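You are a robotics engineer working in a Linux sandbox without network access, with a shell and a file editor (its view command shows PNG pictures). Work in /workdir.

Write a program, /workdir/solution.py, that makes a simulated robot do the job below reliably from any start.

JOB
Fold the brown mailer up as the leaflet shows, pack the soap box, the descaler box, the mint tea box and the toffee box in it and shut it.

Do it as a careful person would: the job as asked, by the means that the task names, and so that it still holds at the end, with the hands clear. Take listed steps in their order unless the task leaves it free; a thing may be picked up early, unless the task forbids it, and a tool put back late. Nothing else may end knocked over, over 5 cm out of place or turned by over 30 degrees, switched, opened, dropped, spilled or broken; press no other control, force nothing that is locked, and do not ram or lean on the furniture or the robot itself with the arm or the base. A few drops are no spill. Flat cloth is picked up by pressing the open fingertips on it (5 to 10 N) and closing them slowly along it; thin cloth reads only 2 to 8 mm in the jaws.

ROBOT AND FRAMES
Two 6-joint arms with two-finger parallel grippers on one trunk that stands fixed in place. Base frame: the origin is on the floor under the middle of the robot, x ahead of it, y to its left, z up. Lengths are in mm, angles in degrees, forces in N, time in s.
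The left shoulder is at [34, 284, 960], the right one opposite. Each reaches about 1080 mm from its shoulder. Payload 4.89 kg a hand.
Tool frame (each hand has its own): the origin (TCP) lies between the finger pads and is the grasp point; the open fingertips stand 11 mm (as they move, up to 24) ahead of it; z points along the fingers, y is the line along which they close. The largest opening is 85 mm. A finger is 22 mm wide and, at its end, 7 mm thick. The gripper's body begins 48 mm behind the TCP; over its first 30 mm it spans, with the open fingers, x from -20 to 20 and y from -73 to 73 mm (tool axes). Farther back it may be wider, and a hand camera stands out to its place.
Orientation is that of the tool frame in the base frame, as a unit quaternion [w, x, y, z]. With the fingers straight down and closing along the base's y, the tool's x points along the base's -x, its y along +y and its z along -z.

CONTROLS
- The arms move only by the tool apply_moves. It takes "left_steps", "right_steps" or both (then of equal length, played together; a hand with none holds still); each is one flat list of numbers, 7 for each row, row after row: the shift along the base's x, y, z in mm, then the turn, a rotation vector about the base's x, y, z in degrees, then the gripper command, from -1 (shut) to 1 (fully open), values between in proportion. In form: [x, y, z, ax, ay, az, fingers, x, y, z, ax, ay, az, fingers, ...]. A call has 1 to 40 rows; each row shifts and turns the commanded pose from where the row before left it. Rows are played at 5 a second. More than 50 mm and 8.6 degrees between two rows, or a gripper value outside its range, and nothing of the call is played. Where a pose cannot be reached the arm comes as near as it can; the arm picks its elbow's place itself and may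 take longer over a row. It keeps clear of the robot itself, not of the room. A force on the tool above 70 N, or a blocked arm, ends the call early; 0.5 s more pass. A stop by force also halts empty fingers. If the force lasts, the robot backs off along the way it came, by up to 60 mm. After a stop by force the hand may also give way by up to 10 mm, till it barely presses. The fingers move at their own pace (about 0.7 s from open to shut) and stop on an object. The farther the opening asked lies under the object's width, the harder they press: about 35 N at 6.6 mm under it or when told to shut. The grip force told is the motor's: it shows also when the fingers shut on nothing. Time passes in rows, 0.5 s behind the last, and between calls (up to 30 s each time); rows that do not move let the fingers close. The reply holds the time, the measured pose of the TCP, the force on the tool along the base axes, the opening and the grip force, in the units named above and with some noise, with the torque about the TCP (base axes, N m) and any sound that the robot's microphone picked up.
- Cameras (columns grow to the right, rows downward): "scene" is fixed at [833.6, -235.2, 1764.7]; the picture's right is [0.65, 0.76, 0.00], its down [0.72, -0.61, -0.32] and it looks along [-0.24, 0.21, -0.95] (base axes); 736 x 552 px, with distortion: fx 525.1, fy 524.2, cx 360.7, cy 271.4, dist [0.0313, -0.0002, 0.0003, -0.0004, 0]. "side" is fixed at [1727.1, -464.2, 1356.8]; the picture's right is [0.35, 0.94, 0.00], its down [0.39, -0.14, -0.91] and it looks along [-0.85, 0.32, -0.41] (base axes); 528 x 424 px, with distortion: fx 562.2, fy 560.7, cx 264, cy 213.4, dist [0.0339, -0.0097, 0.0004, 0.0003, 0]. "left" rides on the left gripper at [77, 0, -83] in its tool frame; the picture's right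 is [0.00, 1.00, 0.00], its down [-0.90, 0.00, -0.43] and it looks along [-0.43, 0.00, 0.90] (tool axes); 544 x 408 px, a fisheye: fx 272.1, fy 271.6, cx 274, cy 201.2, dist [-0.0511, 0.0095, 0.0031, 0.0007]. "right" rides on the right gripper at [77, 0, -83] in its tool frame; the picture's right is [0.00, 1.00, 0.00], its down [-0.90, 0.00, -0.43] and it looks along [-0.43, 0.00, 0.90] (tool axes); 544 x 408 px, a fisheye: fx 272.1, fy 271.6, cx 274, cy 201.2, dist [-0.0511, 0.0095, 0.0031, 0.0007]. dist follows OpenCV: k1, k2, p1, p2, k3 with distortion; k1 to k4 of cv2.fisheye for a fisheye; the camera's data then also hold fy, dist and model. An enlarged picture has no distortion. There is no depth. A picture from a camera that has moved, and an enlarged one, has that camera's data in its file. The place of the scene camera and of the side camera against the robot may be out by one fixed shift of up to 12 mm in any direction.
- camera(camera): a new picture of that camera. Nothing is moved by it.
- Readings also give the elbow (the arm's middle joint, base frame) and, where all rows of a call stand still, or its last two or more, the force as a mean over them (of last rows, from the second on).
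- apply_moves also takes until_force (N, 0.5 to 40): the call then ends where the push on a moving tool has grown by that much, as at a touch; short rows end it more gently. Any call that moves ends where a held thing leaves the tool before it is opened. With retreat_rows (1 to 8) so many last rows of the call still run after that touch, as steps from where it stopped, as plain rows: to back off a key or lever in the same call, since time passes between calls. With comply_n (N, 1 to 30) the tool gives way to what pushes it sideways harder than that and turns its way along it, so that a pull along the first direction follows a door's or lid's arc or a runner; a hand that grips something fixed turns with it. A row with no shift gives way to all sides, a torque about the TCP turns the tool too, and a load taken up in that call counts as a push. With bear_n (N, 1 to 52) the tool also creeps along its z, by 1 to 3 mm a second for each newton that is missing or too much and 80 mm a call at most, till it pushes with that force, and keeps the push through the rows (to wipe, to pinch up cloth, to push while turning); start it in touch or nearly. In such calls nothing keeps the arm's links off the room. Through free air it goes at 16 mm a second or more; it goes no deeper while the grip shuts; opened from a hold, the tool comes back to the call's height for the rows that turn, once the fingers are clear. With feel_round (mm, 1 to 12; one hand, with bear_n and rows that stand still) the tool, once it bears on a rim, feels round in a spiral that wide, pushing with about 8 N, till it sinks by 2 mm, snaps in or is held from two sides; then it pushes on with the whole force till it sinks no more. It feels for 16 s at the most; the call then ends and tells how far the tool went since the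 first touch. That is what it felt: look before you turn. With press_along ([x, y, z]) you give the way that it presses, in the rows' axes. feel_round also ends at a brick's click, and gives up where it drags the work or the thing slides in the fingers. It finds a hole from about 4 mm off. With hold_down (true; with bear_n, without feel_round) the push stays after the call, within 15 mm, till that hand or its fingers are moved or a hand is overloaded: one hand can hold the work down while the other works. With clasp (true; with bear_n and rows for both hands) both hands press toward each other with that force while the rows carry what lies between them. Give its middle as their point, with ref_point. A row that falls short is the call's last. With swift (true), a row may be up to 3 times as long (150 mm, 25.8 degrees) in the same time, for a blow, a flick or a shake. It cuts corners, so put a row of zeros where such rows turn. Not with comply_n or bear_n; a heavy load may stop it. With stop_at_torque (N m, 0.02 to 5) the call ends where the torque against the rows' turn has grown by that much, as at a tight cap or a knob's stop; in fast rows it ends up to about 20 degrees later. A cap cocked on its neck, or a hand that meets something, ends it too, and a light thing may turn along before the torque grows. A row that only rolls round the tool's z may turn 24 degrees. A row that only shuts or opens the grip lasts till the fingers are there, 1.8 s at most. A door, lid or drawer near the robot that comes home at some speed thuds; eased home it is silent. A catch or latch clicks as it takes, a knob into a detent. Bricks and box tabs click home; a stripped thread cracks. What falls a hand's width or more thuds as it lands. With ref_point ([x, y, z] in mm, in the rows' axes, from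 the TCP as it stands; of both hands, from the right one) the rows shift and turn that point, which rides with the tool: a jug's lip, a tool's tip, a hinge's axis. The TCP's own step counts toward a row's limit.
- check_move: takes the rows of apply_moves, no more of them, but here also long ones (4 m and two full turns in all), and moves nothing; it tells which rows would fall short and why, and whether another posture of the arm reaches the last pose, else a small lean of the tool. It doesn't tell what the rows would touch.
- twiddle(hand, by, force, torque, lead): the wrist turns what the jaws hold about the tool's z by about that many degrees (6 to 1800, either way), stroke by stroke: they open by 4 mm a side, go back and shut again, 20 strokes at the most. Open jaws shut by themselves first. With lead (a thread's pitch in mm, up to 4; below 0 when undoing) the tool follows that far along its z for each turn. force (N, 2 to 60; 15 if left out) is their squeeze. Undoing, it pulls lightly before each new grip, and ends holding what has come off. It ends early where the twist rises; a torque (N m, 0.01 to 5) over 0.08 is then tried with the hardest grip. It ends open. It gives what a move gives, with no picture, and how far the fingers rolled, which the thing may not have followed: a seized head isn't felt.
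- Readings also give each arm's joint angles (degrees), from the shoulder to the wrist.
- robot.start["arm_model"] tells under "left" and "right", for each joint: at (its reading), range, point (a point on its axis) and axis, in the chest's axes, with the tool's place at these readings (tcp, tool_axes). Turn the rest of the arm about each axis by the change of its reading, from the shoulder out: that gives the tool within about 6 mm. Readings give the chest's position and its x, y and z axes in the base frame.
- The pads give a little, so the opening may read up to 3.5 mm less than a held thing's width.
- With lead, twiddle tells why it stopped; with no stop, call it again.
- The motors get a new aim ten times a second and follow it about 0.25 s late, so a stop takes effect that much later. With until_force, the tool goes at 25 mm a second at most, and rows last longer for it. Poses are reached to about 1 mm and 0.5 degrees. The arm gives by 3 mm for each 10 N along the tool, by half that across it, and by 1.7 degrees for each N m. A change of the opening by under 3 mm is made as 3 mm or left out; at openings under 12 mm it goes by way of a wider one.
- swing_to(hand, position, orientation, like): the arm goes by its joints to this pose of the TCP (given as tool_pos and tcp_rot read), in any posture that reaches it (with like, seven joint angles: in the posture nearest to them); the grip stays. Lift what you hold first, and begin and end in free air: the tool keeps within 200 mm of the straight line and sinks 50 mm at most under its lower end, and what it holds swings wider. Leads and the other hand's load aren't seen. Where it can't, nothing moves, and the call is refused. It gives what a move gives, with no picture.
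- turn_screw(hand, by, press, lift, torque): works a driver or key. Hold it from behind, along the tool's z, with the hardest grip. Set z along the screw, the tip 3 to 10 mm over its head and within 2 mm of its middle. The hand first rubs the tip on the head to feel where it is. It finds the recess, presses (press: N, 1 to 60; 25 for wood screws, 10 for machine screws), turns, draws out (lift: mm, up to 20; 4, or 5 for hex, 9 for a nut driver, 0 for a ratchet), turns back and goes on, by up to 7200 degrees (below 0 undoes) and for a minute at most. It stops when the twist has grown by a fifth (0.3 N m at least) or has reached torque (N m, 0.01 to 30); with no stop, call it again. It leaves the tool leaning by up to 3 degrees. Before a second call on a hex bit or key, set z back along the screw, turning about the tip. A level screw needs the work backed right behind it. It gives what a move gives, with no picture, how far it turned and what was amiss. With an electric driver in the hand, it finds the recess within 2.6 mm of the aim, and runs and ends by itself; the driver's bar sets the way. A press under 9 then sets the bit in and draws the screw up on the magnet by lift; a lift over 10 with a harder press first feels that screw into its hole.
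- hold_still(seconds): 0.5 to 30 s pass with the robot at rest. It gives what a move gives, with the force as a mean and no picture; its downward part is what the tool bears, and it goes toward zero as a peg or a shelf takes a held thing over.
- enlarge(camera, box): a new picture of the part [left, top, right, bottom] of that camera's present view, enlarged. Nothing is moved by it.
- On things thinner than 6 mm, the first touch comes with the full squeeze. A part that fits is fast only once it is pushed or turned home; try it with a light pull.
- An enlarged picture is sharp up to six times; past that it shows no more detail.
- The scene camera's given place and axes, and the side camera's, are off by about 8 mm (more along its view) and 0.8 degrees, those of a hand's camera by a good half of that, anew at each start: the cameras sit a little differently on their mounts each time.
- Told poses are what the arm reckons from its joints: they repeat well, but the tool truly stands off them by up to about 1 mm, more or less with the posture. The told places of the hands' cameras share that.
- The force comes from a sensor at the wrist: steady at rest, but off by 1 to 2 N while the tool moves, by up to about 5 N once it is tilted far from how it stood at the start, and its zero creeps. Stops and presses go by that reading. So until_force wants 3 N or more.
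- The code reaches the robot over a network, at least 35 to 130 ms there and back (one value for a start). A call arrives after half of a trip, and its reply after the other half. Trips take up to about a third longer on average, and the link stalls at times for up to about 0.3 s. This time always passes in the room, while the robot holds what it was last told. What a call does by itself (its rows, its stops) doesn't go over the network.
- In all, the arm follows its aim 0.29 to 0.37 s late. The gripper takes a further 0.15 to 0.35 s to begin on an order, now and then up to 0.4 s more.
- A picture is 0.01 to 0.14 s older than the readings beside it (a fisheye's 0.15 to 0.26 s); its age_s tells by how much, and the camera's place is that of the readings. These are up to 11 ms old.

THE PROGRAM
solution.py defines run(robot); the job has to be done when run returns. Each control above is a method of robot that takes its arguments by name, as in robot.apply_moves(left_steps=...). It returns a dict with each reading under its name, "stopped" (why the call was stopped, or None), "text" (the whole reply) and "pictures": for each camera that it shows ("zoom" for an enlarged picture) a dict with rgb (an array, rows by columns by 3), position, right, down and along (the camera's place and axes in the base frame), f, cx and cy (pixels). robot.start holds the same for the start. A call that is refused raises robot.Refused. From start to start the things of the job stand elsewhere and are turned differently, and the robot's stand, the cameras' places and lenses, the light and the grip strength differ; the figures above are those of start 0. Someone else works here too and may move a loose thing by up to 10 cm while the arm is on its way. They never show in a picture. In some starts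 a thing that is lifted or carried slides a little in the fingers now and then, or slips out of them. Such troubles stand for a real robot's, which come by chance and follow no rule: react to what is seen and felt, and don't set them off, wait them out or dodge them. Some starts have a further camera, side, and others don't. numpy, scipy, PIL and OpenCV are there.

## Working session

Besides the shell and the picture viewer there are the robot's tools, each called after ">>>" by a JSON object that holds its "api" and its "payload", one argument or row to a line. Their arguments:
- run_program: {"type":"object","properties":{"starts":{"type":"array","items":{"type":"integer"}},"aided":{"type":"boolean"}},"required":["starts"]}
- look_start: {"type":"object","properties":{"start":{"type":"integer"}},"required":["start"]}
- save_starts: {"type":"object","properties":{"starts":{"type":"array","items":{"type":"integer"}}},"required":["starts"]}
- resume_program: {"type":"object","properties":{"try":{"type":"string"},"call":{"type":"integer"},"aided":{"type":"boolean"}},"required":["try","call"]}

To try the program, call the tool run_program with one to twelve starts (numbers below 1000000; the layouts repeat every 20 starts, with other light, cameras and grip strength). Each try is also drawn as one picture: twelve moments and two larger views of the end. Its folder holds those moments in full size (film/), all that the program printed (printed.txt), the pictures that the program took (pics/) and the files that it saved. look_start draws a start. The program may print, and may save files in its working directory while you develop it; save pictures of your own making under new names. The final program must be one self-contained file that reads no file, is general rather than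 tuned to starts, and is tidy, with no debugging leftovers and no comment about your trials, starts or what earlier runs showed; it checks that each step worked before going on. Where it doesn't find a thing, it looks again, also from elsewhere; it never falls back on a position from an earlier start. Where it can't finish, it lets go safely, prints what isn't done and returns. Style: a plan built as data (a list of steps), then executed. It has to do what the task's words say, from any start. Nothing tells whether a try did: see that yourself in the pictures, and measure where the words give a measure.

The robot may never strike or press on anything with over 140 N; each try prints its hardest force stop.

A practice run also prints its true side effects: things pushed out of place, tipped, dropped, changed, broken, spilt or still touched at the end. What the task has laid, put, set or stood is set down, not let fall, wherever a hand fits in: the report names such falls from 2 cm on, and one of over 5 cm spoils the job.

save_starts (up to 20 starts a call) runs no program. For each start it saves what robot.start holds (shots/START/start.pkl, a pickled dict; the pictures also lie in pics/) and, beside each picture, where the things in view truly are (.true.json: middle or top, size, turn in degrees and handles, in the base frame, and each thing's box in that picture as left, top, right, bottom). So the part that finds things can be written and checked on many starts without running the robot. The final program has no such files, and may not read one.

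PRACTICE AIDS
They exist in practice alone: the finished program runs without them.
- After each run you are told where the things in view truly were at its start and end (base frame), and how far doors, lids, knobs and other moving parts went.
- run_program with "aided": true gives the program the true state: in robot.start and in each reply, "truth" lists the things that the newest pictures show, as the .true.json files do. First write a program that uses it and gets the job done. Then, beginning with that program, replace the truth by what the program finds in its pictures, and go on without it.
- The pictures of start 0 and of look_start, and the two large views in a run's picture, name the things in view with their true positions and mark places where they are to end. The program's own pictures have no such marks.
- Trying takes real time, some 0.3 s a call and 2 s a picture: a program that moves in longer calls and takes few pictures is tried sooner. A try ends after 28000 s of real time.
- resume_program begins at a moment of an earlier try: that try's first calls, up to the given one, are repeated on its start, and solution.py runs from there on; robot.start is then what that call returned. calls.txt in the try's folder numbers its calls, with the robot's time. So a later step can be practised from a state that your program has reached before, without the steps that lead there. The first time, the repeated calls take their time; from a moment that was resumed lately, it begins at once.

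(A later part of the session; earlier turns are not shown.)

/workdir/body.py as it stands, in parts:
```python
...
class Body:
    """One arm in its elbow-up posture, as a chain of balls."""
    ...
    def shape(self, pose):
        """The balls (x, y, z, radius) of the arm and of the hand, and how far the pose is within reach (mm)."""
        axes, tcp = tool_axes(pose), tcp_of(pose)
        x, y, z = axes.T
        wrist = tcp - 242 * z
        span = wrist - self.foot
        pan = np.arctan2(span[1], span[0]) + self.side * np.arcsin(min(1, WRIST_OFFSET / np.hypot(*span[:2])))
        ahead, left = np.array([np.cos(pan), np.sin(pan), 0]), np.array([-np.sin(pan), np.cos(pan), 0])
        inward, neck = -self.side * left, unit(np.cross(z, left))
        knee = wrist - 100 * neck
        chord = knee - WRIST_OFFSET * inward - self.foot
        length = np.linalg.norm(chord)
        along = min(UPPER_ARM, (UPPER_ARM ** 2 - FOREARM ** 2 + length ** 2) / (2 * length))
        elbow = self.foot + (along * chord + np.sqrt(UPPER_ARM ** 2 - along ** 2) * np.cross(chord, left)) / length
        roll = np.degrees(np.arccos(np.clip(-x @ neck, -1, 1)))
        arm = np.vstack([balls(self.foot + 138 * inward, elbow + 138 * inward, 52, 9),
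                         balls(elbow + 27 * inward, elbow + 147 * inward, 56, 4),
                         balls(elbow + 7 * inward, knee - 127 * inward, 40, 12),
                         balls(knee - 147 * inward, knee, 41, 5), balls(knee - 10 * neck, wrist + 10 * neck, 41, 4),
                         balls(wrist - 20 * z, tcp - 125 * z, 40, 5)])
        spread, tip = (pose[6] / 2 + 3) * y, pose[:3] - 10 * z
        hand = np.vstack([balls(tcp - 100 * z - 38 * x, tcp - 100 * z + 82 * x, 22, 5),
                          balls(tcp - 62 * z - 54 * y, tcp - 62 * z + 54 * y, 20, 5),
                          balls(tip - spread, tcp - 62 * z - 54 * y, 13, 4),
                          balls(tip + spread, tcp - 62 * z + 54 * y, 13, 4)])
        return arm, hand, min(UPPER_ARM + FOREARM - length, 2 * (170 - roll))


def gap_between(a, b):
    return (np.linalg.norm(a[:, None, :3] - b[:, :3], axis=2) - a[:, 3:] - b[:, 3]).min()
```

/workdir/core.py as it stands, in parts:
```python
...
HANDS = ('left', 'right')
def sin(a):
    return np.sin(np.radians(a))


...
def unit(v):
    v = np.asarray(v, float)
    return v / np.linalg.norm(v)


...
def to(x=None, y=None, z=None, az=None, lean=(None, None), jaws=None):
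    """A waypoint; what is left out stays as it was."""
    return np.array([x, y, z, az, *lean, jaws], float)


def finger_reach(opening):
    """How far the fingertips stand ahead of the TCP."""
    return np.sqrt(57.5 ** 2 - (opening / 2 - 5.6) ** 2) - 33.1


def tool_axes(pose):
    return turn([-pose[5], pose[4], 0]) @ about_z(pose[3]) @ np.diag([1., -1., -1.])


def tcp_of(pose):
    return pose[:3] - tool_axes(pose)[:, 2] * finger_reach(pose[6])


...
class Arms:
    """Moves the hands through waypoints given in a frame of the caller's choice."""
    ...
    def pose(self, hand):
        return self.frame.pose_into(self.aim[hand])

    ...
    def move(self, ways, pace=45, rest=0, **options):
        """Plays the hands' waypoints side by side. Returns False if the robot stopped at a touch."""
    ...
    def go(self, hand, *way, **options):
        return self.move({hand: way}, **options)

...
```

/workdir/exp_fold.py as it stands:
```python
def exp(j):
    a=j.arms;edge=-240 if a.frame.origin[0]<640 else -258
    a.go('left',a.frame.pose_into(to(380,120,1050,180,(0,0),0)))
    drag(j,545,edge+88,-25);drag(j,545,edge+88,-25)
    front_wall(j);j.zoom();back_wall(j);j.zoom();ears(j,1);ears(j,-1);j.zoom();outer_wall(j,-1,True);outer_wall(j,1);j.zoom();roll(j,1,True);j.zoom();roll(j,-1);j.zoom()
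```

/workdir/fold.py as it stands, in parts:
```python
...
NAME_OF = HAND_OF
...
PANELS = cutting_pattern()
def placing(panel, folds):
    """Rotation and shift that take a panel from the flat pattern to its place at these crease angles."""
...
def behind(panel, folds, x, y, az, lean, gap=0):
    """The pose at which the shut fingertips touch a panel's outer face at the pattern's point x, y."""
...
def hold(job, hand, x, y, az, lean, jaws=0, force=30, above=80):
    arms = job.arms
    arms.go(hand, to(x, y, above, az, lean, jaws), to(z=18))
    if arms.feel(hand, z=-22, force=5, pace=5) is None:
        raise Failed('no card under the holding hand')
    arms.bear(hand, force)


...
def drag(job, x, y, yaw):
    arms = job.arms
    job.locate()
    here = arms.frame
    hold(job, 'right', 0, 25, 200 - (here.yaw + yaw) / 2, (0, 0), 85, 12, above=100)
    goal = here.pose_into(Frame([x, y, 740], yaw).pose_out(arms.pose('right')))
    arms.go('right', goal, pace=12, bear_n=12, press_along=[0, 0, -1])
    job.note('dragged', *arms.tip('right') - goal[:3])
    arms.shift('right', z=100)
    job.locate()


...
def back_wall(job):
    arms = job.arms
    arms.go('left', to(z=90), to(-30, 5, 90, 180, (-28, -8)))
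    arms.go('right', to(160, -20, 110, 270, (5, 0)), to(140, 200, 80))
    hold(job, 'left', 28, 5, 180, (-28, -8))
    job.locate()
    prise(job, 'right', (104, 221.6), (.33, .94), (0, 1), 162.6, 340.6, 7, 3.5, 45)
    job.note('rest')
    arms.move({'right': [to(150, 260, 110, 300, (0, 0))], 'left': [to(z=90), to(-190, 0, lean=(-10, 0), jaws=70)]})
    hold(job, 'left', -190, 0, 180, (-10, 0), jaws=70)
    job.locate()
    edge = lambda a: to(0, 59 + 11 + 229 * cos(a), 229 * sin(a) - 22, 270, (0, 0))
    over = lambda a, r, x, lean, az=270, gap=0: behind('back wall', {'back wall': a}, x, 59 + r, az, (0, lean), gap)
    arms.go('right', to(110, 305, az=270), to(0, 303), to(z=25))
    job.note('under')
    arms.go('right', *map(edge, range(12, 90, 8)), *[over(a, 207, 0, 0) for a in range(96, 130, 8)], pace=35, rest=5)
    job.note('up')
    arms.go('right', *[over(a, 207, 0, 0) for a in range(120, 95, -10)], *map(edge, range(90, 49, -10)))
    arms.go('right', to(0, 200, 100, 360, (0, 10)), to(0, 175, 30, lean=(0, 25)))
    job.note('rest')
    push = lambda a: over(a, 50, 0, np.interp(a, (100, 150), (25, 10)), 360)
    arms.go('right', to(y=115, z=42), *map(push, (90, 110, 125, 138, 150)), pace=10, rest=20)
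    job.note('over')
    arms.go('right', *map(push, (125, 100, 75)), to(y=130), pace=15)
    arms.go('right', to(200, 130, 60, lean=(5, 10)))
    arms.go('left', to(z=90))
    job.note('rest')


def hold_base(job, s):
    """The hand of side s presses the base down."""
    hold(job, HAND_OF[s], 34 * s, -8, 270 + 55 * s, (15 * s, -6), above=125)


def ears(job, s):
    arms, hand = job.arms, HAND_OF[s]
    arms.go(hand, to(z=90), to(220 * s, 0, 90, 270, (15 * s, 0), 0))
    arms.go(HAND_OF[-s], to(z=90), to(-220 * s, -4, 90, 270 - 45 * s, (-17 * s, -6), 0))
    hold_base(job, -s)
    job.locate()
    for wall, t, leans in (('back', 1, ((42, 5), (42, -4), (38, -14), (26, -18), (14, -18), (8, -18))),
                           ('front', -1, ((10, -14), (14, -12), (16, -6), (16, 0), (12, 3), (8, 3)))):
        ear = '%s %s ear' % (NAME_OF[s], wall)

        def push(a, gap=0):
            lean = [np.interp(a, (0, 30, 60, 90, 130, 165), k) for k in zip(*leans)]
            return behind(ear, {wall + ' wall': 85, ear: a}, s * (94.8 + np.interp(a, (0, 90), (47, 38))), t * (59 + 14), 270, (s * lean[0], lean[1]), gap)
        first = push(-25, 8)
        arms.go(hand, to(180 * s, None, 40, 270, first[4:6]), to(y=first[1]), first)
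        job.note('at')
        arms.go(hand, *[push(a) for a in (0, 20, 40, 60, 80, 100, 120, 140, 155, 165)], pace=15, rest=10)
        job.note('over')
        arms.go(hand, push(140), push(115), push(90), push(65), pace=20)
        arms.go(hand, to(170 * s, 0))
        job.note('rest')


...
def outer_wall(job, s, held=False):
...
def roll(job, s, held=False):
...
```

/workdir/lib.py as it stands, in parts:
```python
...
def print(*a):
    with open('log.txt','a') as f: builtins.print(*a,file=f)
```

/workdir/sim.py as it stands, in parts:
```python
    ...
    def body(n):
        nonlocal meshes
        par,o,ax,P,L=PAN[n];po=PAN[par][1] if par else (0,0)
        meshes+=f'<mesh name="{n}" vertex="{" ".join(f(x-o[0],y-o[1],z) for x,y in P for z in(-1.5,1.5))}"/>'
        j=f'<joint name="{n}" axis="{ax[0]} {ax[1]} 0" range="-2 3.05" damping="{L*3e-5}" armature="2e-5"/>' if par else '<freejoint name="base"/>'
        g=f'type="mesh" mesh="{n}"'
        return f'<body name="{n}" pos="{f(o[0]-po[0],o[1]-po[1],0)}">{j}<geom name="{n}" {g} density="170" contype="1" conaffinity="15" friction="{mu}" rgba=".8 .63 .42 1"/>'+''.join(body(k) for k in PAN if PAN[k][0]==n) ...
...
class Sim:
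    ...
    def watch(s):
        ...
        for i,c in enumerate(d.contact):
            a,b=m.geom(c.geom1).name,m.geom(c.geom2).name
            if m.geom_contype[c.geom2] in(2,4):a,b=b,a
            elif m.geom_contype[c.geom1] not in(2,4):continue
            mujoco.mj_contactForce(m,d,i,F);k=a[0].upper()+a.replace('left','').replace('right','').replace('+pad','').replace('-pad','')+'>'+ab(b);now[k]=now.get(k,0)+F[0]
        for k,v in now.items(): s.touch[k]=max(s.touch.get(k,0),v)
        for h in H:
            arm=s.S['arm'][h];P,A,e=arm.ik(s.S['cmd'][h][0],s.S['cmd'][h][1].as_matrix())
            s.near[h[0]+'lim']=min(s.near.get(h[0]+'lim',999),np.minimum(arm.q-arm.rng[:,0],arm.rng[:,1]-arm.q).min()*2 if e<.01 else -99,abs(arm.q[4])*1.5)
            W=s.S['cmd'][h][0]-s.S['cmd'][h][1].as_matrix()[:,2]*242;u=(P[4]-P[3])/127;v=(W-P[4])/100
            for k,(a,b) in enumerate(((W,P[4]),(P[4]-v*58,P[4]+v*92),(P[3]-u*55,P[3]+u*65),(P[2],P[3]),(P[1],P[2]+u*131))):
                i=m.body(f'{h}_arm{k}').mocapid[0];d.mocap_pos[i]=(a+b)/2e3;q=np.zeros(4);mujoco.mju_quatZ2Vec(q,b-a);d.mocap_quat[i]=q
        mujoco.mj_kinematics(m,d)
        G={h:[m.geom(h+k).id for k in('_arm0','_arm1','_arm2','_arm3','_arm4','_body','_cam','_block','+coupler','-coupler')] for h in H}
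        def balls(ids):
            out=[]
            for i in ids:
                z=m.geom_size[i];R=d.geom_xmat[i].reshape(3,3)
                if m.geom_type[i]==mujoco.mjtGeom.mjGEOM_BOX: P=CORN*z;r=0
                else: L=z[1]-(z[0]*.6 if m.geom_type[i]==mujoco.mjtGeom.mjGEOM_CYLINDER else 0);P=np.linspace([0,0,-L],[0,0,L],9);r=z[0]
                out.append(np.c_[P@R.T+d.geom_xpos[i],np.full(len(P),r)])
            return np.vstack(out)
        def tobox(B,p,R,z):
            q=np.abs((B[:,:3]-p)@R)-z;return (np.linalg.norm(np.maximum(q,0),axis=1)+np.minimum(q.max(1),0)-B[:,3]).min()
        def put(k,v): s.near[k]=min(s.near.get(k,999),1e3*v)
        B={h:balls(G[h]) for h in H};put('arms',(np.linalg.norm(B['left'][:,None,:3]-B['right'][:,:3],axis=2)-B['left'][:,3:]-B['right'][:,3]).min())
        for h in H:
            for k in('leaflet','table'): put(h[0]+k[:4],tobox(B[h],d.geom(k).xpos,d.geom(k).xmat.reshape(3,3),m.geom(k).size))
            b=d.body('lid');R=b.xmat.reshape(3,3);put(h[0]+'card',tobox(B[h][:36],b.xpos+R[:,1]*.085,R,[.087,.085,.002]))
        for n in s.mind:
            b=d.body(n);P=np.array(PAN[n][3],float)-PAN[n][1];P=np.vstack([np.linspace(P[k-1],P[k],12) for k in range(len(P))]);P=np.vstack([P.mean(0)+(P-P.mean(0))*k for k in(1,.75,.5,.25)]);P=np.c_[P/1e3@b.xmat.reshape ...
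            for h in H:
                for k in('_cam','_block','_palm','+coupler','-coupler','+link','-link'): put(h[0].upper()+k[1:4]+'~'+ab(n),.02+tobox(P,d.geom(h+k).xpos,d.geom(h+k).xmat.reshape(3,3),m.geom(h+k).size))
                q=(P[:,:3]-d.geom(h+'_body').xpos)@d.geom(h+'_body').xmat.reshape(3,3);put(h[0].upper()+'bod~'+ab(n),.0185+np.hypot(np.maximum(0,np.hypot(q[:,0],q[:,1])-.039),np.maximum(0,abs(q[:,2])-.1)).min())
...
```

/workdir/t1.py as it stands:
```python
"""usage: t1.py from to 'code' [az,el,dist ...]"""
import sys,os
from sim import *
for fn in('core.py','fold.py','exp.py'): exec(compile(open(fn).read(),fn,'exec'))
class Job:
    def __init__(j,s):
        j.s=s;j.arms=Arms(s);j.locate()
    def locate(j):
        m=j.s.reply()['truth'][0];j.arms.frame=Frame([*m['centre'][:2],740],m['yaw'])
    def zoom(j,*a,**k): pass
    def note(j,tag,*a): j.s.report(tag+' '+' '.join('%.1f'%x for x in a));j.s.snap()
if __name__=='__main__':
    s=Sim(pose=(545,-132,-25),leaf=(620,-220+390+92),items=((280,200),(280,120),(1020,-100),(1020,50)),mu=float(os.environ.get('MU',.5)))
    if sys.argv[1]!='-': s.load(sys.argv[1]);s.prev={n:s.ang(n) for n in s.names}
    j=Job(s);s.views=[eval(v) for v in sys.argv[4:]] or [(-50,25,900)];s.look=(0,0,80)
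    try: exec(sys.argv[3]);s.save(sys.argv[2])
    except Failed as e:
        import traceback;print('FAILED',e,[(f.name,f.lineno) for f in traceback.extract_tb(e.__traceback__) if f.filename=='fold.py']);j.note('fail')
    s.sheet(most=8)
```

```bash
cd /workdir
python - <<'E'
s=open('t1.py').read().replace("('core.py','fold.py'","('core.py','body.py','fold.py'").replace("class Job:","""_play=Arms.play
def play(a,paths,**o):
    s=a.robot;B={h:Body({'arm_model':s.am,'chest position':[0,0,960]},h) for h in HANDS}
    for i in range(min(map(len,paths.values()))):
        S=[B[h].shape(paths[h][i] if h in paths else a.aim[h]) for h in HANDS]
        for k,v in(('arms',min(gap_between(np.vstack(S[0][:2]),S[1][0]),gap_between(S[0][0],S[1][1]))),('llim',S[0][2]),('rlim',S[1][2])): s.near[k]=min(s.near.get(k,999),v)
    return _play(a,paths,**o)
Arms.play=play
class Job:""");open('t1.py','w').write(s)
s=open('sim.py').read()
a=s.index(";put('arms'");b=s.index("\n",a);s=s[:a]+s[b:]
a=s.index("            s.near[h[0]+'lim']");b=s.index("\n",a);s=s[:a]+s[b+1:]
open('sim.py','w').write(s)
s=open('body.py').read().replace("(170 - roll)","(174 - roll)");open('body.py','w').write(s)
s=open('fold.py').read()
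s=s.replace("85, 12, above=100","85, 30, above=100").replace("bear_n=12","bear_n=30")
s=s.replace("""    arms.move({'right': [to(150, 260, 110, 300, (0, 0))], 'left': [to(z=90), to(-190, 0, lean=(-10, 0), jaws=70)]})
    hold(job, 'left', -190, 0, 180, (-10, 0), jaws=70)""","""    arms.go('right', to(200, 230, 150, 300, (0, 0)))
    arms.go('left', to(z=60), to(-190, 0, az=135, lean=(-17, 17), jaws=60))
    hold(job, 'left', -190, 0, 135, (-17, 17), jaws=60, above=50)""")
open('fold.py','w').write(s)
E
cp exp_fold.py exp.py; python t1.py - f 'exp(j)' | grep -E "FAIL|arms=|lim=|pinch|leaf|bw=14" | cut -c1-200
```

```text
over  t=94 (543 -152 -26) bw=143 lid=12 lbe=-16 rbe=-16 | L>liw:30 R+coupler>lid:0 R+back>bw:2 R>bw:14 | Rcou~lid=1
at  t=115 (543 -152 -26)  | L>base:30 | arms=14 rlim=14 rtabl=30
at  t=149 (543 -152 -26)  | R>base:30 | lleaf=25 ltabl=30
over  t=155 (543 -152 -26) bw=76 lbe=162 | R>base:30 L>lbe:1 L-back>lbe:2 | arms=29 lleaf=29 ltabl=27 rcard=29 Lblo~lid=4 Rcou~lid=9 Lblo~llw=4 Lcou~llw=8 Rcou~rlw=9
roll  t=217 (543 -149 -23) rwt=79 | L>base:32 R>riw:3 | arms=27
roll  t=218 (543 -148 -23) rfe=92 rbe=92 rwt=90 riw=27 | L>base:32 R>riw:3 | arms=21
roll  t=219 (543 -148 -23) bw=83 rfe=89 rbe=89 row=88 rwt=95 riw=41 | L>base:32 R>riw:3 | arms=20
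roll  t=220 (543 -148 -23) rwt=100 riw=55 | L>base:31 R>riw:3 | arms=21
roll  t=221 (544 -148 -23) rwt=102 riw=67 | L>base:31 R>riw:2 | arms=23
pinch  t=223 (544 -148 -23) fw=82 bw=82 rwt=90 riw=90 | L>base:31 R>row:34 R>riw:43 | arms=25
rest  t=225 (544 -148 -23)  | L>base:33 | arms=25
up  t=238 (544 -147 -22) low=85 lwt=8 liw=6 | R>base:31 L-back>liw:1 | arms=24
roll  t=244 (544 -147 -22) lfe=91 lbe=91 lwt=91 liw=24 | R>base:31 L>liw:2 | arms=25
roll  t=245 (544 -147 -22) lfe=90 lbe=90 low=89 lwt=95 liw=40 | R>base:30 L>liw:2 | arms=25
roll  t=246 (544 -147 -22) liw=58 | R>base:32 L>liw:2 | arms=26
roll  t=247 (544 -147 -22) liw=71 | R>base:30 L>low:2 L>liw:2 | arms=30
pinch  t=249 (544 -147 -22) lwt=90 liw=90 | R>base:34 L>low:37 L>liw:37 | 
```

```bash
cd /workdir && sed -i 's/34 \* s, -8, 270 + 55 \* s, (15 \* s, -6)/36 * s, -4, 270 + 80 * s, (21 * s, -5)/' fold.py; python t1.py - f 'exp(j)' | grep -E "FAIL|arms=|lim=|pinch|leaf|bw=14|_cam|coupler" | cut -c1-200; cat core.py body.py fold.py dev.py exp.py > solution.py
```

```text
over  t=94 (543 -152 -26) bw=143 lid=12 lbe=-16 rbe=-16 | L>liw:30 R+coupler>lid:0 R+back>bw:2 R>bw:14 | Rcou~lid=1
rest  t=99 (543 -152 -26) bw=79 lid=10 lbe=-6 rbe=-6 | R>bw:3 L>liw:30 R+back>bw:1 R+coupler>lid:0 | Rcou~lid=1
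at  t=115 (543 -152 -26)  | L>base:30 | rlim=14 rtabl=30
over  t=121 (543 -152 -26) bw=75 rbe=161 | L>base:30 R>rbe:1 L+coupler>lid:0 R+back>rbe:1 | rtabl=27 Lcou~lid=4 Rblo~lid=6 Lcou~llw=5 Rblo~rlw=6 Rcou~rlw=10
at  t=150 (543 -152 -26)  | R>base:30 | lleaf=25 ltabl=30
over  t=156 (543 -152 -26) bw=76 lbe=162 | R>base:30 L>lbe:1 L-back>lbe:2 R-coupler>lid:0 | lleaf=29 ltabl=27 Lblo~lid=4 Rcou~lid=3 Lblo~llw=4 Lcou~llw=9 Rcou~rlw=5
up  t=208 (544 -152 -26) row=89 rwt=6 riw=5 | L>base:34 L_cam>liw:0 R+back>riw:2 | 
rest  t=210 (544 -152 -25) row=45 rwt=1 riw=1 | L>base:34 L_cam>liw:0 R+back>riw:1 | 
up  t=214 (544 -151 -25) row=86 rwt=6 riw=5 | L>base:34 R+back>riw:1 L_cam>liw:0 | 
roll  t=215 (544 -151 -24) rfe=97 rbe=96 row=91 rwt=15 riw=9 | L>base:33 L_cam>liw:0 R+back>riw:2 | 
roll  t=216 (544 -151 -24) rfe=90 rbe=90 rwt=33 riw=19 | L>base:34 R+back>riw:2 L_cam>liw:0 R>riw:3 | 
roll  t=218 (544 -150 -24) rwt=58 | L>base:35 R>riw:3 L_cam>liw:0 | 
roll  t=219 (543 -149 -23) rwt=79 | L>base:34 R>riw:3 L_cam>liw:0 | 
roll  t=220 (543 -149 -23) rfe=92 rbe=92 rwt=90 riw=27 | L>base:35 R>riw:3 L_cam>liw:0 | 
roll  t=223 (544 -148 -23) rwt=104 riw=64 | L>base:35 L_cam>liw:0 R>riw:2 | Lcou~lid=7
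pinch  t=225 (544 -149 -23) fw=82 bw=82 rwt=90 riw=90 | L>base:33 L_cam>liw:0 R>row:35 R>riw:35 | 
pinch  t=252 (544 -147 -22) lwt=90 liw=90 | R>base:34 L>low:51 L>liw:43 | 
```

>>> {"api": "run_program", "payload": {
  "starts": [0],
  "aided": true
}}

```text
start 0: the program ran to its end; ended at 11 s after 5 calls; force stops 1, the hardest at 70 N; side effects: welcome is still touched; picture: runs/012_start0/film.png
truly, at the start (base frame, mm): brown mailer middle [632.0, -95.0, 741.0], turned -5.0 degrees; soap box middle [433.0, 116.0, 749.0], turned 87.0 degrees; brown mailer inside top [632.0, -91.0, 743.0], turned -5.0 degrees; descaler box middle [303.0, 104.0, 748.0], turned 34.0 degrees; mint tea box middle [987.0, -96.0, 749.0], turned 14.0 degrees; toffee box middle [829.0, 18.0, 748.0], turned -130.0 degrees; leaflet middle [562.0, 314.0, 873.0], turned 5.0 degrees; brown mailer tuck flap middle [657.0, 166.0, 741.0], turned to -0.0 degrees (shut 90.0, open 0.0); brown mailer left lid wing middle [540.0, 93.0, 741.0], turned to 0.0 degrees (shut 90.0, open 0.0); brown mailer front wall middle [623.0, -184.0, 741.0], turned to 0.0 degrees (shut 90.0, open 0.0); brown mailer right front ear middle [744.0, -194.0, 741.0], turned to -0.0 degrees (shut 90.0, open 0.0); brown mailer lid middle [649.0, 82.0, 741.0], turned to -0.0 degrees (shut 90.0, open 0.0); brown mailer left front ear middle [503.0, -171.0, 741.0], turned to -0.0 degrees (shut 90.0, open 0.0); brown mailer left back ear middle [519.0, 4.0, 741.0], turned to 0.0 degrees (shut 90.0, open 0.0); brown mailer back wall middle [640.0, -6.0, 741.0], turned to -0.0 degrees (shut 90.0, open 0.0); brown mailer right outer wall middle [760.0, -107.0, 741.0], turned to -0.0 degrees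 (shut 90.0, open 0.0)
truly, at the end (base frame, mm): brown mailer middle [561.0, -143.0, 741.0], turned -21.0 degrees; soap box middle [433.0, 116.0, 749.0], turned 87.0 degrees; brown mailer inside top [562.0, -139.0, 743.0], turned -21.0 degrees; descaler box middle [303.0, 104.0, 748.0], turned 34.0 degrees; mint tea box middle [987.0, -96.0, 749.0], turned 14.0 degrees; toffee box middle [829.0, 18.0, 748.0], turned -130.0 degrees; brown mailer back wall middle [593.0, -59.0, 742.0], turned to 0.1 degrees (shut 90.0, open 0.0); brown mailer front wall middle [529.0, -226.0, 742.0], turned to 0.3 degrees (shut 90.0, open 0.0); brown mailer left outer wall middle [441.0, -97.0, 742.0], turned to 0.2 degrees (shut 90.0, open 0.0); brown mailer right outer wall middle [681.0, -189.0, 742.0], turned to 0.3 degrees (shut 90.0, open 0.0); brown mailer left back ear middle [480.0, -17.0, 742.0], turned to 0.1 degrees (shut 90.0, open 0.0); brown mailer right back ear middle [706.0, -104.0, 742.0], turned to 0.9 degrees (shut 90.0, open 0.0); brown mailer left front ear middle [416.0, -182.0, 742.0], turned to 0.3 degrees (shut 90.0, open 0.0); brown mailer left wall top middle [409.0, -85.0, 742.0], turned to -0.1 degrees (shut 90.0, open 0.0); brown mailer lid middle [625.0, 23.0, 742.0], turned to -0.1 degrees (shut 90.0, open 0.0); brown mailer right front ear middle [643.0, -269.0, 742.0], turned to 0.1 degrees (shut 90.0, open 0.0)
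truly, parts that move: brown mailer tuck flap turns from 90 (shut) to 0 (open) degrees: -0 at the start, -0 to -0 on the way, -0 at the end; brown mailer left lid wing turns from 90 (shut) to 0 (open) degrees: 0 at the start, 0 to 0 on the way, 0 at the end; brown mailer front wall turns from 90 (shut) to 0 (open) degrees: 0 at the start, 0 to 0.3 on the way, 0.3 at the end; brown mailer right front ear turns from 90 (shut) to 0 (open) degrees: -0 at the start, -0 to 0.1 on the way, 0.1 at the end; brown mailer lid turns from 90 (shut) to 0 (open) degrees: -0 at the start, -0.1 to -0 on the way, -0.1 at the end; brown mailer left front ear turns from 90 (shut) to 0 (open) degrees: -0 at the start, -0 to 0.3 on the way, 0.3 at the end; brown mailer left back ear turns from 90 (shut) to 0 (open) degrees: 0 at the start, 0 to 0.1 on the way, 0.1 at the end; brown mailer back wall turns from 90 (shut) to 0 (open) degrees: -0 at the start, -0 to 0.1 on the way, 0.1 at the end
```

```bash
cd /workdir; cut -c1-260 runs/012*/log.txt
```

```text
FAILED Failed('the arm was stopped: stopped in row 9 (right hand): the force on the tool passed its limit at 70 N (the readings are from after the stop); the commanded pose is now the measured one') [('run', 486), ('exp', 491), ('drag', 326), ('go', 163), ('mo
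#5 t11 fail (561 -143 741 -21 0) L(-1 -0 -0) R(-2 -0 4)
```

```bash
cd /workdir && sed -i 's/85, 30, above=100/85, 18, above=100/; s/pace=12, bear_n=30/pace=6, bear_n=18/; s/36 \* s, -4, 270 + 80 \* s, (21 \* s, -5)/36 * s, -9, 270 + 65 * s, (21 * s, -7)/' fold.py; cat core.py body.py fold.py dev.py exp.py > solution.py
```

```text
(no output)
```

>>> {"api": "run_program", "payload": {
  "starts": [0],
  "aided": true
}}

```text
start 0: the program ran to its end; ended at 134 s after 57 calls; force stops 0; side effects: welcome is still touched; picture: runs/013_start0/film.png
truly, at the start (base frame, mm): brown mailer middle [632.0, -95.0, 741.0], turned -5.0 degrees; soap box middle [433.0, 116.0, 749.0], turned 87.0 degrees; brown mailer inside top [632.0, -91.0, 743.0], turned -5.0 degrees; descaler box middle [303.0, 104.0, 748.0], turned 34.0 degrees; mint tea box middle [987.0, -96.0, 749.0], turned 14.0 degrees; toffee box middle [829.0, 18.0, 748.0], turned -130.0 degrees; leaflet middle [562.0, 314.0, 873.0], turned 5.0 degrees; brown mailer tuck flap middle [657.0, 166.0, 741.0], turned to -0.0 degrees (shut 90.0, open 0.0); brown mailer left lid wing middle [540.0, 93.0, 741.0], turned to 0.0 degrees (shut 90.0, open 0.0); brown mailer front wall middle [623.0, -184.0, 741.0], turned to 0.0 degrees (shut 90.0, open 0.0); brown mailer right front ear middle [744.0, -194.0, 741.0], turned to -0.0 degrees (shut 90.0, open 0.0); brown mailer lid middle [649.0, 82.0, 741.0], turned to -0.0 degrees (shut 90.0, open 0.0); brown mailer left front ear middle [503.0, -171.0, 741.0], turned to -0.0 degrees (shut 90.0, open 0.0); brown mailer left back ear middle [519.0, 4.0, 741.0], turned to 0.0 degrees (shut 90.0, open 0.0); brown mailer back wall middle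 [640.0, -6.0, 741.0], turned to -0.0 degrees (shut 90.0, open 0.0); brown mailer right outer wall middle [760.0, -107.0, 741.0], turned to -0.0 degrees (shut 90.0, open 0.0)
truly, at the end (base frame, mm): brown mailer middle [547.0, -158.0, 741.0], turned -25.0 degrees; soap box middle [433.0, 116.0, 749.0], turned 87.0 degrees; brown mailer inside top [549.0, -155.0, 743.0], turned -25.0 degrees; descaler box middle [303.0, 104.0, 748.0], turned 34.0 degrees; mint tea box middle [987.0, -96.0, 749.0], turned 14.0 degrees; toffee box middle [829.0, 18.0, 748.0], turned -130.0 degrees; brown mailer front wall middle [521.0, -215.0, 771.0], turned to 82.6 degrees (shut 90.0, open 0.0); brown mailer back wall middle [575.0, -98.0, 771.0], turned to 77.0 degrees (shut 90.0, open 0.0); brown mailer right back ear middle [685.0, -149.0, 770.0], turned to -0.8 degrees (shut 90.0, open 0.0); brown mailer left outer wall middle [430.0, -105.0, 742.0], turned to 0.1 degrees (shut 90.0, open 0.0); brown mailer right inner wall middle [726.0, -240.0, 742.0], turned to 0.0 degrees (shut 90.0, open 0.0); brown mailer left front ear middle [410.0, -169.0, 770.0], turned to -9.5 degrees (shut 90.0, open 0.0); brown mailer right wall top middle [695.0, -226.0, 742.0], turned to -0.0 degrees (shut 90.0, open 0.0); brown mailer left back ear middle [465.0, -48.0, 770.0], turned to -0.8 degrees (shut 90.0, open 0.0); brown mailer right lid wing middle [681.0, -129.0, 859.0], turned to 1.0 degrees (shut 90.0, open 0.0); brown mailer right outer wall middle [665.0, -212.0, 742.0], turned to 0.0 degrees (shut 90.0, open 0.0)
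truly, parts that move: brown mailer tuck flap turns from 90 (shut) to 0 (open) degrees: -0 at the start, -0 to 3 on the way, 1.3 at the end; brown mailer left lid wing turns from 90 (shut) to 0 (open) degrees: 0 at the start, 0 to 0 on the way, 0 at the end; brown mailer front wall turns from 90 (shut) to 0 (open) degrees: 0 at the start, 0 to 145.4 on the way, 82.6 at the end; brown mailer right front ear turns from 90 (shut) to 0 (open) degrees: -0 at the start, -24.7 to -0 on the way, -9.5 at the end; brown mailer lid turns from 90 (shut) to 0 (open) degrees: -0 at the start, -1.8 to 14.8 on the way, 3.6 at the end; brown mailer left front ear turns from 90 (shut) to 0 (open) degrees: -0 at the start, -24.7 to -0 on the way, -9.5 at the end; brown mailer left back ear turns from 90 (shut) to 0 (open) degrees: 0 at the start, -5.7 to 0 on the way, -0.8 at the end; brown mailer back wall turns from 90 (shut) to 0 (open) degrees: -0 at the start, -0 to 138.4 on the way, 77 at the end
```

```bash
cd /workdir; cut -c1-260 runs/013*/log.txt
```

```text
#5 t12 dragged 3.7 1.4 -4.2 (560 -143 741 -21 0) L(-0 -0 -1) R(6 4 20)
#10 t20 dragged 2.6 2.8 -0.9 (550 -150 741 -23 0) L(-0 -0 -0) R(2 5 18)
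#18 t42 over (550 -150 741 -23 0) L(-6 1 29) R(-0 -9 6) fw=145 rfe=-24 lfe=-24
#20 t46 rest (550 -150 741 -23 0) L(-6 1 29) R(0 -0 -0) fw=82 rfe=-9 lfe=-9
#30 t65 edge -0.1 -1.9 (551 -150 741 -23 0) L(-6 2 30) R(-0 -2 3)
#31 t66 loaded (551 -150 741 -23 0) L(-6 2 30) R(4 10 4)
#32 t68 prised (551 -151 741 -23 0) L(-6 2 30) R(3 6 -1) lid=7 bw=8 rlw=5
#33 t70 prised (551 -151 741 -23 0) L(-6 2 30) R(2 5 0) lid=13 bw=19 rlw=6
#34 t72 prised (551 -151 741 -23 0) L(-6 1 30) R(2 6 1) lid=14 bw=33
#35 t74 rest (551 -151 741 -23 0) L(-4 2 30) R(-0 1 0) bw=7 rlw=1
#41 t88 under (551 -151 742 -23 0) L(-4 -0 31) R(0 0 -0) lid=-1
#42 t93 up (547 -158 741 -25 0) L(-4 -2 30) R(-0 1 1) tf=3 lid=12
#44 t101 rest (547 -158 742 -25 0) L(-4 -2 30) R(-1 0 -0) tf=1 lid=3 bw=55
#46 t111 over (547 -158 741 -25 0) L(-2 -4 30) R(-1 4 5) lbe=-5 bw=138 rbe=-5
#50 t118 rest (547 -158 742 -25 0) L(-1 -2 -2) R(-1 0 -0) lbe=0 bw=77 rbe=0
  SHORT 57 right hand out of reach, approached as far as the arm can: row 6 (row 6: the arm would meet the other arm; short by 23.0 mm and 0.0 degrees)
FAILED Failed('the arm was stopped: stopped in row 7 (left hand): the arm was blocked (hand on the other arm); the commanded pose is now the measured one') [('run', 486), ('exp', 492), ('ears', 395), ('go', 163), ('move', 138), ('play', 158)]
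#57 t134 fail (547 -158 741 -25 0) L(-4 0 16) R(-0 -1 -1)
```

```bash
cd /workdir && python - <<'E'
s=open('fold.py').read()
s=s.replace("((42, 5), (42, -4), (38, -14), (26, -18), (14, -18), (8, -18))","((24, 4), (20, -4), (16, -12), (14, -16), (12, -22), (10, -24))").replace("((10, -14), (14, -12), (16, -6), (16, 0), (12, 3), (8, 3))","((10, -14), (12, -12), (12, -6), (12, 0), (12, 8), (10, 10))")
s=s.replace("t * (59 + 14), 270, (s","t * (59 + 14), 270 + 90 * s, (s").replace("None, 40, 270, first[4:6]","None, 40, first[3], first[4:6]").replace("to(220 * s, 0, 90, 270, (15 * s, 0), 0)","to(190 * s, 0, 90, 270 + 90 * s, (15 * s, 0), 0)").replace("to(-220 * s, -4, 90, 270 - 45 * s","to(-190 * s, -4, 90, 270 - 65 * s")
open('fold.py','w').write(s)
E
python t1.py b c 'ears(j,1);ears(j,-1);outer_wall(j,-1,True);outer_wall(j,1)' | grep -E "FAIL|arms=|lim=|over|leaf|bw=14|_cam|coupler|~" | cut -c1-200
cat > exp.py <<'E'
def exp(j):
    ears(j,1);ears(j,-1);j.zoom('side');outer_wall(j,-1,True);outer_wall(j,1);j.zoom('side');roll(j,1,True);j.zoom('side');roll(j,-1);j.zoom('side')
E
cat core.py body.py fold.py dev.py exp.py > solution.py
```

```text
at  t=92 (545 -134 -25)  | L>base:30 | Rpal~rlw=9
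over  t=98 (543 -128 -21) bw=85 lid=12 rbe=145 rlw=116 | L>base:31 R+back>rbe:4 R_block>rlw:6 L_body>tf:0 R>rbe:8 R-coupler>rlw:13 | lcard=27 Lblo~lid=7 Lpal~lid=8 Lcou~lid=1 Lbod~lid=1 Rblo~lid=9 Rco
rest  t=100 (543 -128 -21) bw=79 lid=11 rbe=80 rlw=67 | L>base:30 R-coupler>rlw:2 R>rbe:1 R_palm>rlw:0 | Rcou~lid=8 Rblo~rlw=7 Rpal~rlw=0 Rcou~rlw=-0 Rlin~rlw=2 Rbod~rlw=-1
at  t=102 (543 -128 -21)  | L>base:30 | rlim=19
over  t=108 (543 -128 -21) fw=67 bw=84 rfe=167 rlw=104 | L>base:30 R-back>rfe:1 L-coupler>fw:0 R>rfe:2 R-coupler>rlw:1 R+back>rfe:2 R_body>rlw:0 | rlim=24 Rpal~rlw=-0 Rcou~rlw=-0 Rbod~rlw=-0
rest  t=111 (543 -128 -21) fw=79 bw=79 rfe=91 rlw=67 | L>base:30 R>rfe:1 R+back>rfe:0 R-coupler>rlw:1 | Rpal~rlw=1 Rcou~rlw=-0 Rbod~rlw=3
at  t=122 (543 -128 -21)  | R>base:30 | lleaf=24 Lpal~llw=9 Rcou~rlw=1
over  t=128 (548 -125 -25) bw=84 lid=13 lbe=145 llw=117 rlw=64 | R>base:32 L-back>lbe:1 R-coupler>rlw:1 L_block>llw:9 L>lbe:1 L+coupler>llw:11 | Lcou~lid=3 Lblo~llw=-1 Lpal~llw=6 Lcou~llw=-0 Llin~llw=
rest  t=131 (548 -125 -25) bw=80 lid=11 lbe=79 llw=64 | R>base:30 L+coupler>llw:2 L>lbe:1 R-coupler>rlw:0 | Lcou~lid=10 Lblo~llw=10 Lpal~llw=0 Lcou~llw=0 Llin~llw=3 Lbod~llw=0 Rpal~rlw=6 Rcou~rlw=-0 R
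over  t=139 (548 -125 -25) fw=67 bw=84 lfe=167 llw=105 | R>base:30 R+coupler>fw:0 L+back>lfe:1 L>lfe:2 L+coupler>llw:2 L-back>lfe:2 | Lpal~llw=1 Lcou~llw=-0 Lbod~llw=-0 Rcou~rlw=5
rest  t=141 (548 -125 -25) fw=79 bw=80 lfe=92 llw=64 | R>base:30 L-back>lfe:1 L+coupler>llw:1 L>lfe:0 | Lpal~llw=2 Lcou~llw=-0 Lbod~llw=4 Rcou~rlw=10
up  t=180 (549 -125 -25) bw=76 rbe=90 rlw=92 row=90 rwt=5 riw=4 | L+coupler>llw:0 L>base:32 R+back>riw:4 L_cam>liw:0 | rtabl=25 Lcou~llw=0 Rcou~rlw=4
rest  t=182 (549 -125 -25) bw=80 rbe=80 rlw=64 row=46 rwt=1 riw=0 | L>base:33 R+back>riw:1 L_cam>liw:0 | Lcou~llw=4
```

```bash
cd /workdir && cat > kin.py <<'E'
"""kinematic clearance of the exact hand shape against panels"""
for fn in('core.py','body.py','fold.py'): exec(compile(open(fn).read(),fn,'exec'))
def hand_boxes(w):
    B=[];I=np.eye(3);L=finger_reach(w)
    def box(n,x0,x1,y0,y1,z0,z1): B.append((n,np.array([x0+x1,y0+y1,z0+z1])/2,I,np.abs([x1-x0,y1-y0,z1-z0])/2))
    def bar(n,a,b,hx,r):
        a=np.array([0,*a]);b=np.array([0,*b]);u=unit(b-a);B.append((n,(a+b)/2,np.array([I[0],u,np.cross(I[0],u)]).T,np.array([hx,np.linalg.norm(b-a)/2+.7*r,r])))
    box('block',-53,-31,-16,16,-120,-84);box('cam',66,98,-14,14,-116,-84);box('stalk',36,70,-5,5,-126,-104);box('palm',-15,15,-40,40,-104,-75);box('palm2',-15,15,-20,20,-75,-49)
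    dy=w/2-5.6;dz=np.sqrt(57.5**2-dy**2);A=np.array([29.5+dy,-83+dz]);C=np.array([30.6,-83]);D=np.linalg.norm(A-C);u=(C-A)/D;x=(50**2-31.75**2+D*D)/(2*D);E=A+u*x+np.sqrt(2500-x*x)*np.array([-u[1],u[0]])
    for s in(1,-1):
        bar('link',(s*13.2,-77),(s*(13.2+dy),-77+dz),16,6);bar('coupler',A*[s,1],E*[s,1],10,6);box('pad',-11,11,s*w/2,s*(w/2+7),L-37.5,L);box('back',-7.5,7.5,s*(w/2+7),s*(w/2+13),L-46,L-6.5)
    return B
def points(names,folds):
    out=[]
    for n in names:
        P=np.array(PANELS[n][3],float);P=np.vstack([np.linspace(P[k-1],P[k],2+int(np.linalg.norm(P[k]-P[k-1])/7)) for k in range(len(P))]);P=np.vstack([P.mean(0)+(P-P.mean(0))*k for k in(1,.75,.5,.25)])
        R,t=placing(n,folds);out.append(P@R[:,:2].T+t)
    return np.vstack(out)
def clear(pose,P,skip=()):
    Q=(P-tcp_of(pose))@tool_axes(pose);best=(np.hypot(np.maximum(0,np.hypot(Q[:,0],Q[:,1])-39),np.maximum(0,abs(Q[:,2]+204)-100)).min()-1.5,'body')
    for n,c,R,z in hand_boxes(pose[6]):
        if n in skip: continue
        q=np.abs((Q-c)@R)-z;best=min(best,((np.linalg.norm(np.maximum(q,0),axis=1)+np.minimum(q.max(1),0)).min()-1.5,n))
    return best
E
cat > k1.py <<'E'
from kin import *
LID=np.vstack([points(['lid','tuck flap','right lid wing','left lid wing'],{'back wall':a,'lid':b}) for a,b in((76,0),(87,5))])
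FW=points(['front wall'],{'front wall':87})
G=[(x,y) for x in range(6,46,4) for y in range(-36,28,4)];G.sort(key=lambda g:np.hypot(*g))
for wall,t in(('back',1),('front',-1)):
  for az in(270,315,360):
    o=[]
    for a in(-15,0,20,40,60,90,130,165):
        ear=f'right {wall} ear';F={wall+' wall':82,ear:a};E=points([ear,wall+' wall'],F)
        for g in G:
            p=behind(ear,F,94.8+np.interp(a,(0,90),(47,38)),t*73,az,g)
            if clear(p,LID)[0]>8 and clear(p,E,('pad','back'))[0]>3 and clear(p,E[E[:,2]>32])[0]>1 and (t<0 or clear(p,FW)[0]>5): o.append(g);break
        else: o.append(None)
    print(wall,az,o)
for az in(270,290,305,315,335,360):
    EE=np.vstack([FW,points(['right front ear','right back ear','right outer wall','right wall top'],{'front wall':80,'back wall':80,'right front ear':92,'right back ear':92,'right outer wall':90,'right wall top':90}),points(['right inner wall'],{'right outer wall':48})])
    for x in(25,35,45):
        print(az,x,[(lx,)+max((round(min(clear(p,LID)[0],clear(p,EE)[0]+3)),y,ly) for y in range(-20,30,5) for ly in range(-20,2,4) for p in[to(x,y,3+11*sin(lx),az,(lx,ly),0)]) for lx in(12,18,24)])
E
python k1.py
```

```text
back 270 [(18, 20), (14, 24), (42, 0), (26, -8), (26, -4), (22, -16), (6, -12), (6, -24)]
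back 315 [(38, 20), (34, 16), (30, 4), (30, 0), (22, -12), (6, -12), (6, -20), (6, -24)]
back 360 [(22, 20), (14, 24), (22, -12), (18, -8), (22, -4), (6, -24), (26, -24), None]
front 270 [(6, -16), (10, -12), (10, -12), (14, -8), (10, 0), (14, -8), (6, 4), (6, 4)]
front 315 [(10, -8), (6, -8), (10, -8), (14, 0), (10, 0), (14, 4), (6, 4), (6, 4)]
front 360 [(6, -16), (6, -16), (6, -8), (6, -8), (10, 0), (10, 8), (10, 8), (6, 12)]
270 25 [(12, 5, 0, 0), (18, -3, 15, -4), (24, -1, 5, 0)]
270 35 [(12, -1, 15, -4), (18, -3, 25, -12), (24, -2, 25, -16)]
270 45 [(12, -3, 20, -20), (18, -3, 25, -20), (24, -3, 5, 0)]
290 25 [(12, 6, -5, -8), (18, -1, 20, -8), (24, -3, 5, 0)]
290 35 [(12, 0, 25, -12), (18, -4, 25, -8), (24, -3, 25, -8)]
290 45 [(12, -4, 25, -8), (18, -3, 25, -8), (24, -2, -5, -4)]
305 25 [(12, 10, 25, -16), (18, 2, 25, -12), (24, -3, 25, -8)]
305 35 [(12, 4, 25, -16), (18, -2, 25, -12), (24, -4, 25, -8)]
305 45 [(12, -1, 20, -16), (18, -4, 25, -8), (24, -3, 25, -16)]
315 25 [(12, 14, 20, -16), (18, 7, 25, -16), (24, 1, 25, -12)]
315 35 [(12, 7, 25, -16), (18, 1, 25, -16), (24, -3, 20, -4)]
315 45 [(12, 1, 25, -12), (18, -3, 25, -16), (24, -3, 5, 0)]
335 25 [(12, 10, 0, -8), (18, 10, 0, -8), (24, 7, -5, 0)]
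335 35 [(12, 10, 0, -8), (18, 8, 5, -8), (24, 1, -15, 0)]
335 45 [(12, 9, 0, -8), (18, 2, 10, -8), (24, -2, -5, -16)]
360 25 [(12, 7, 0, -8), (18, 7, -5, -4), (24, 0, 10, -8)]
360 35 [(12, 7, 0, -8), (18, 6, -5, -4), (24, -4, 5, -4)]
360 45 [(12, 8, -5, -4), (18, 1, 0, -4), (24, -7, -5, -16)]
```

```bash
cd /workdir && python - <<'E'
s=open('fold.py').read()
a=s.index("    for wall, t, leans in");b=s.index("        first = push(-25, 8)")
s=s[:a]+'''    for wall, t, table in (('back', 1, ((0, 90, 30, 0), (30, 90, 27, -8), (60, 70, 24, -12), (90, 40, 17, -16), (130, 0, 8, -20), (165, 0, 10, -24))),
                           ('front', -1, ((0, 0, 10, -14), (40, 0, 14, -8), (90, 0, 14, 0), (130, 0, 10, 3), (165, 0, 10, 3)))):
        ear = '%s %s ear' % (NAME_OF[s], wall)

        def push(a, gap=0):
            _, az, lx, ly = [np.interp(a, [r[0] for r in table], k) for k in zip(*table)]
            return behind(ear, {wall + ' wall': 82, ear: a}, s * (94.8 + np.interp(a, (0, 90), (47, 38))), t * (59 + 12), 270 + s * az, (s * lx, ly), gap)
'''+s[b:]
s=s.replace("36 * s, -9, 270 + 65 * s, (21 * s, -7)","32 * s, 0, 270 + 65 * s, (18 * s, -6)").replace("first = push(-25, 8)","first = push(-18, 8)")
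open('fold.py','w').write(s)
E
python t1.py b c 'ears(j,1);ears(j,-1);outer_wall(j,-1,True);outer_wall(j,1);roll(j,1,True);roll(j,-1)' | grep -E "FAIL|arms=|lim=|over|leaf|bw=14|coupler|pinch" | cut -c1-200;cat core.py body.py fold.py dev.py exp.py > solution.py
```

```text
over  t=99 (545 -134 -25) bw=74 rbe=162 | L>base:30 R+back>rbe:1 R>rbe:1 | lcard=26 Lcou~lid=6 Lcou~llw=6 Rblo~rlw=3
over  t=112 (545 -134 -25) fw=76 rfe=163 | L>base:30 R>rfe:1 R+back>rfe:1 | 
at  t=128 (545 -134 -25)  | R>base:30 | lleaf=24 Lblo~llw=9
over  t=135 (545 -134 -25) bw=74 lbe=162 | R>base:30 L-back>lbe:1 L>lbe:2 | lcard=22 rcard=28 Rcou~lid=6 Lblo~llw=3 Rcou~rlw=6
over  t=149 (545 -134 -25) fw=77 lfe=163 | R>base:30 L>lfe:1 L-back>lfe:1 | 
pinch  t=205 (546 -132 -23) fw=82 bw=82 low=44 rwt=90 riw=90 | L>base:32 R>row:35 R>riw:35 | 
pinch  t=231 (546 -130 -22) lwt=90 liw=90 | R>base:35 L>low:43 L>liw:39 | 
```

>>> {"api": "resume_program", "payload": {
  "try": "013_start0",
  "call": 50,
  "aided": true
}}

```text
start 0: the program ran to its end; ended at 292 s after 82 calls; force stops 0; side effects: welcome is still touched; picture: runs/014_start0/film.png
truly, at the start (base frame, mm): brown mailer middle [632.0, -95.0, 741.0], turned -5.0 degrees; soap box middle [433.0, 116.0, 749.0], turned 87.0 degrees; brown mailer inside top [632.0, -91.0, 743.0], turned -5.0 degrees; descaler box middle [303.0, 104.0, 748.0], turned 34.0 degrees; mint tea box middle [987.0, -96.0, 749.0], turned 14.0 degrees; toffee box middle [829.0, 18.0, 748.0], turned -130.0 degrees; leaflet middle [562.0, 314.0, 873.0], turned 5.0 degrees; brown mailer tuck flap middle [657.0, 166.0, 741.0], turned to -0.0 degrees (shut 90.0, open 0.0); brown mailer left lid wing middle [540.0, 93.0, 741.0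], turned to 0.0 degrees (shut 90.0, open 0.0); brown mailer front wall middle [623.0, -184.0, 741.0], turned to 0.0 degrees (shut 90.0, open 0.0); brown mailer right front ear middle [744.0, -194.0, 741.0], turned to -0.0 degrees (shut 90.0, open 0.0); brown mailer lid middle [649.0, 82.0, 741.0], turned to -0.0 degrees (shut 90.0, open 0.0); brown mailer left front ear middle [503.0, -171.0, 741.0], turned to -0.0 degrees (shut 90.0, open 0.0); brown mailer left back ear middle [519.0, 4.0, 741.0], turned to 0.0 degrees (shut 90.0, open 0.0); brown mailer back wall middle [640.0, -6.0, 741.0], turned to -0.0 degrees (shut 90.0, open 0.0); brown mailer right outer wall middle [760.0, -107.0, 741.0], turned to -0.0 degrees (shut 90.0, open 0.0)
truly, at the end (base frame, mm): brown mailer middle [550.0, -159.0, 741.0], turned -25.0 degrees; soap box middle [433.0, 116.0, 749.0], turned 87.0 degrees; brown mailer inside top [552.0, -155.0, 743.0], turned -25.0 degrees; descaler box middle [303.0, 104.0, 748.0], turned 34.0 degrees; mint tea box middle [987.0, -96.0, 749.0], turned 14.0 degrees; toffee box middle [829.0, 18.0, 748.0], turned -130.0 degrees; brown mailer right front ear middle [618.0, -238.0, 778.0], turned to 90.2 degrees (shut 90.0, open 0.0); brown mailer right back ear middle [656.0, -156.0, 779.0], turned to 88.3 degrees (shut 90.0, open 0.0); brown mailer right outer wall middle [656.0, -208.0, 766.0], turned to 52.3 degrees (shut 90.0, open 0.0); brown mailer front wall middle [521.0, -222.0, 770.0], turned to 70.5 degrees (shut 90.0, open 0.0); brown mailer back wall middle [580.0, -94.0, 770.0], turned to 66.4 degrees (shut 90.0, open 0.0); brown mailer right inner wall middle [659.0, -209.0, 821.0], turned to 50.1 degrees (shut 90.0, open 0.0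); brown mailer left front ear middle [445.0, -159.0, 778.0], turned to 89.6 degrees (shut 90.0, open 0.0); brown mailer right wall top middle [674.0, -216.0, 793.0], turned to 23.5 degrees (shut 90.0, open 0.0); brown mailer left back ear middle [481.0, -76.0, 779.0], turned to 85.9 degrees (shut 90.0, open 0.0); brown mailer left lid wing middle [493.0, -19.0, 852.0], turned to 0.5 degrees (shut 90.0, open 0.0)
truly, parts that move: brown mailer tuck flap turns from 90 (shut) to 0 (open) degrees: -0 at the start, -0 to 3 on the way, 1.3 at the end; brown mailer left lid wing turns from 90 (shut) to 0 (open) degrees: 0 at the start, 0 to 0.5 on the way, 0.5 at the end; brown mailer front wall turns from 90 (shut) to 0 (open) degrees: 0 at the start, 0 to 145.4 on the way, 70.5 at the end; brown mailer right front ear turns from 90 (shut) to 0 (open) degrees: -0 at the start, -24.7 to 164.1 on the way, 90.2 at the end; brown mailer lid turns from 90 (shut) to 0 (open) degrees: -0 at the start, -1.8 to 14.8 on the way, 3.4 at the end; brown mailer left front ear turns from 90 (shut) to 0 (open) degrees: -0 at the start, -24.7 to 163.8 on the way, 89.6 at the end; brown mailer left back ear turns from 90 (shut) to 0 (open) degrees: 0 at the start, -5.7 to 155.9 on the way, 85.9 at the end; brown mailer back wall turns from 90 (shut) to 0 (open) degrees: -0 at the start, -0 to 138.4 on the way, 66.4 at the end
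```

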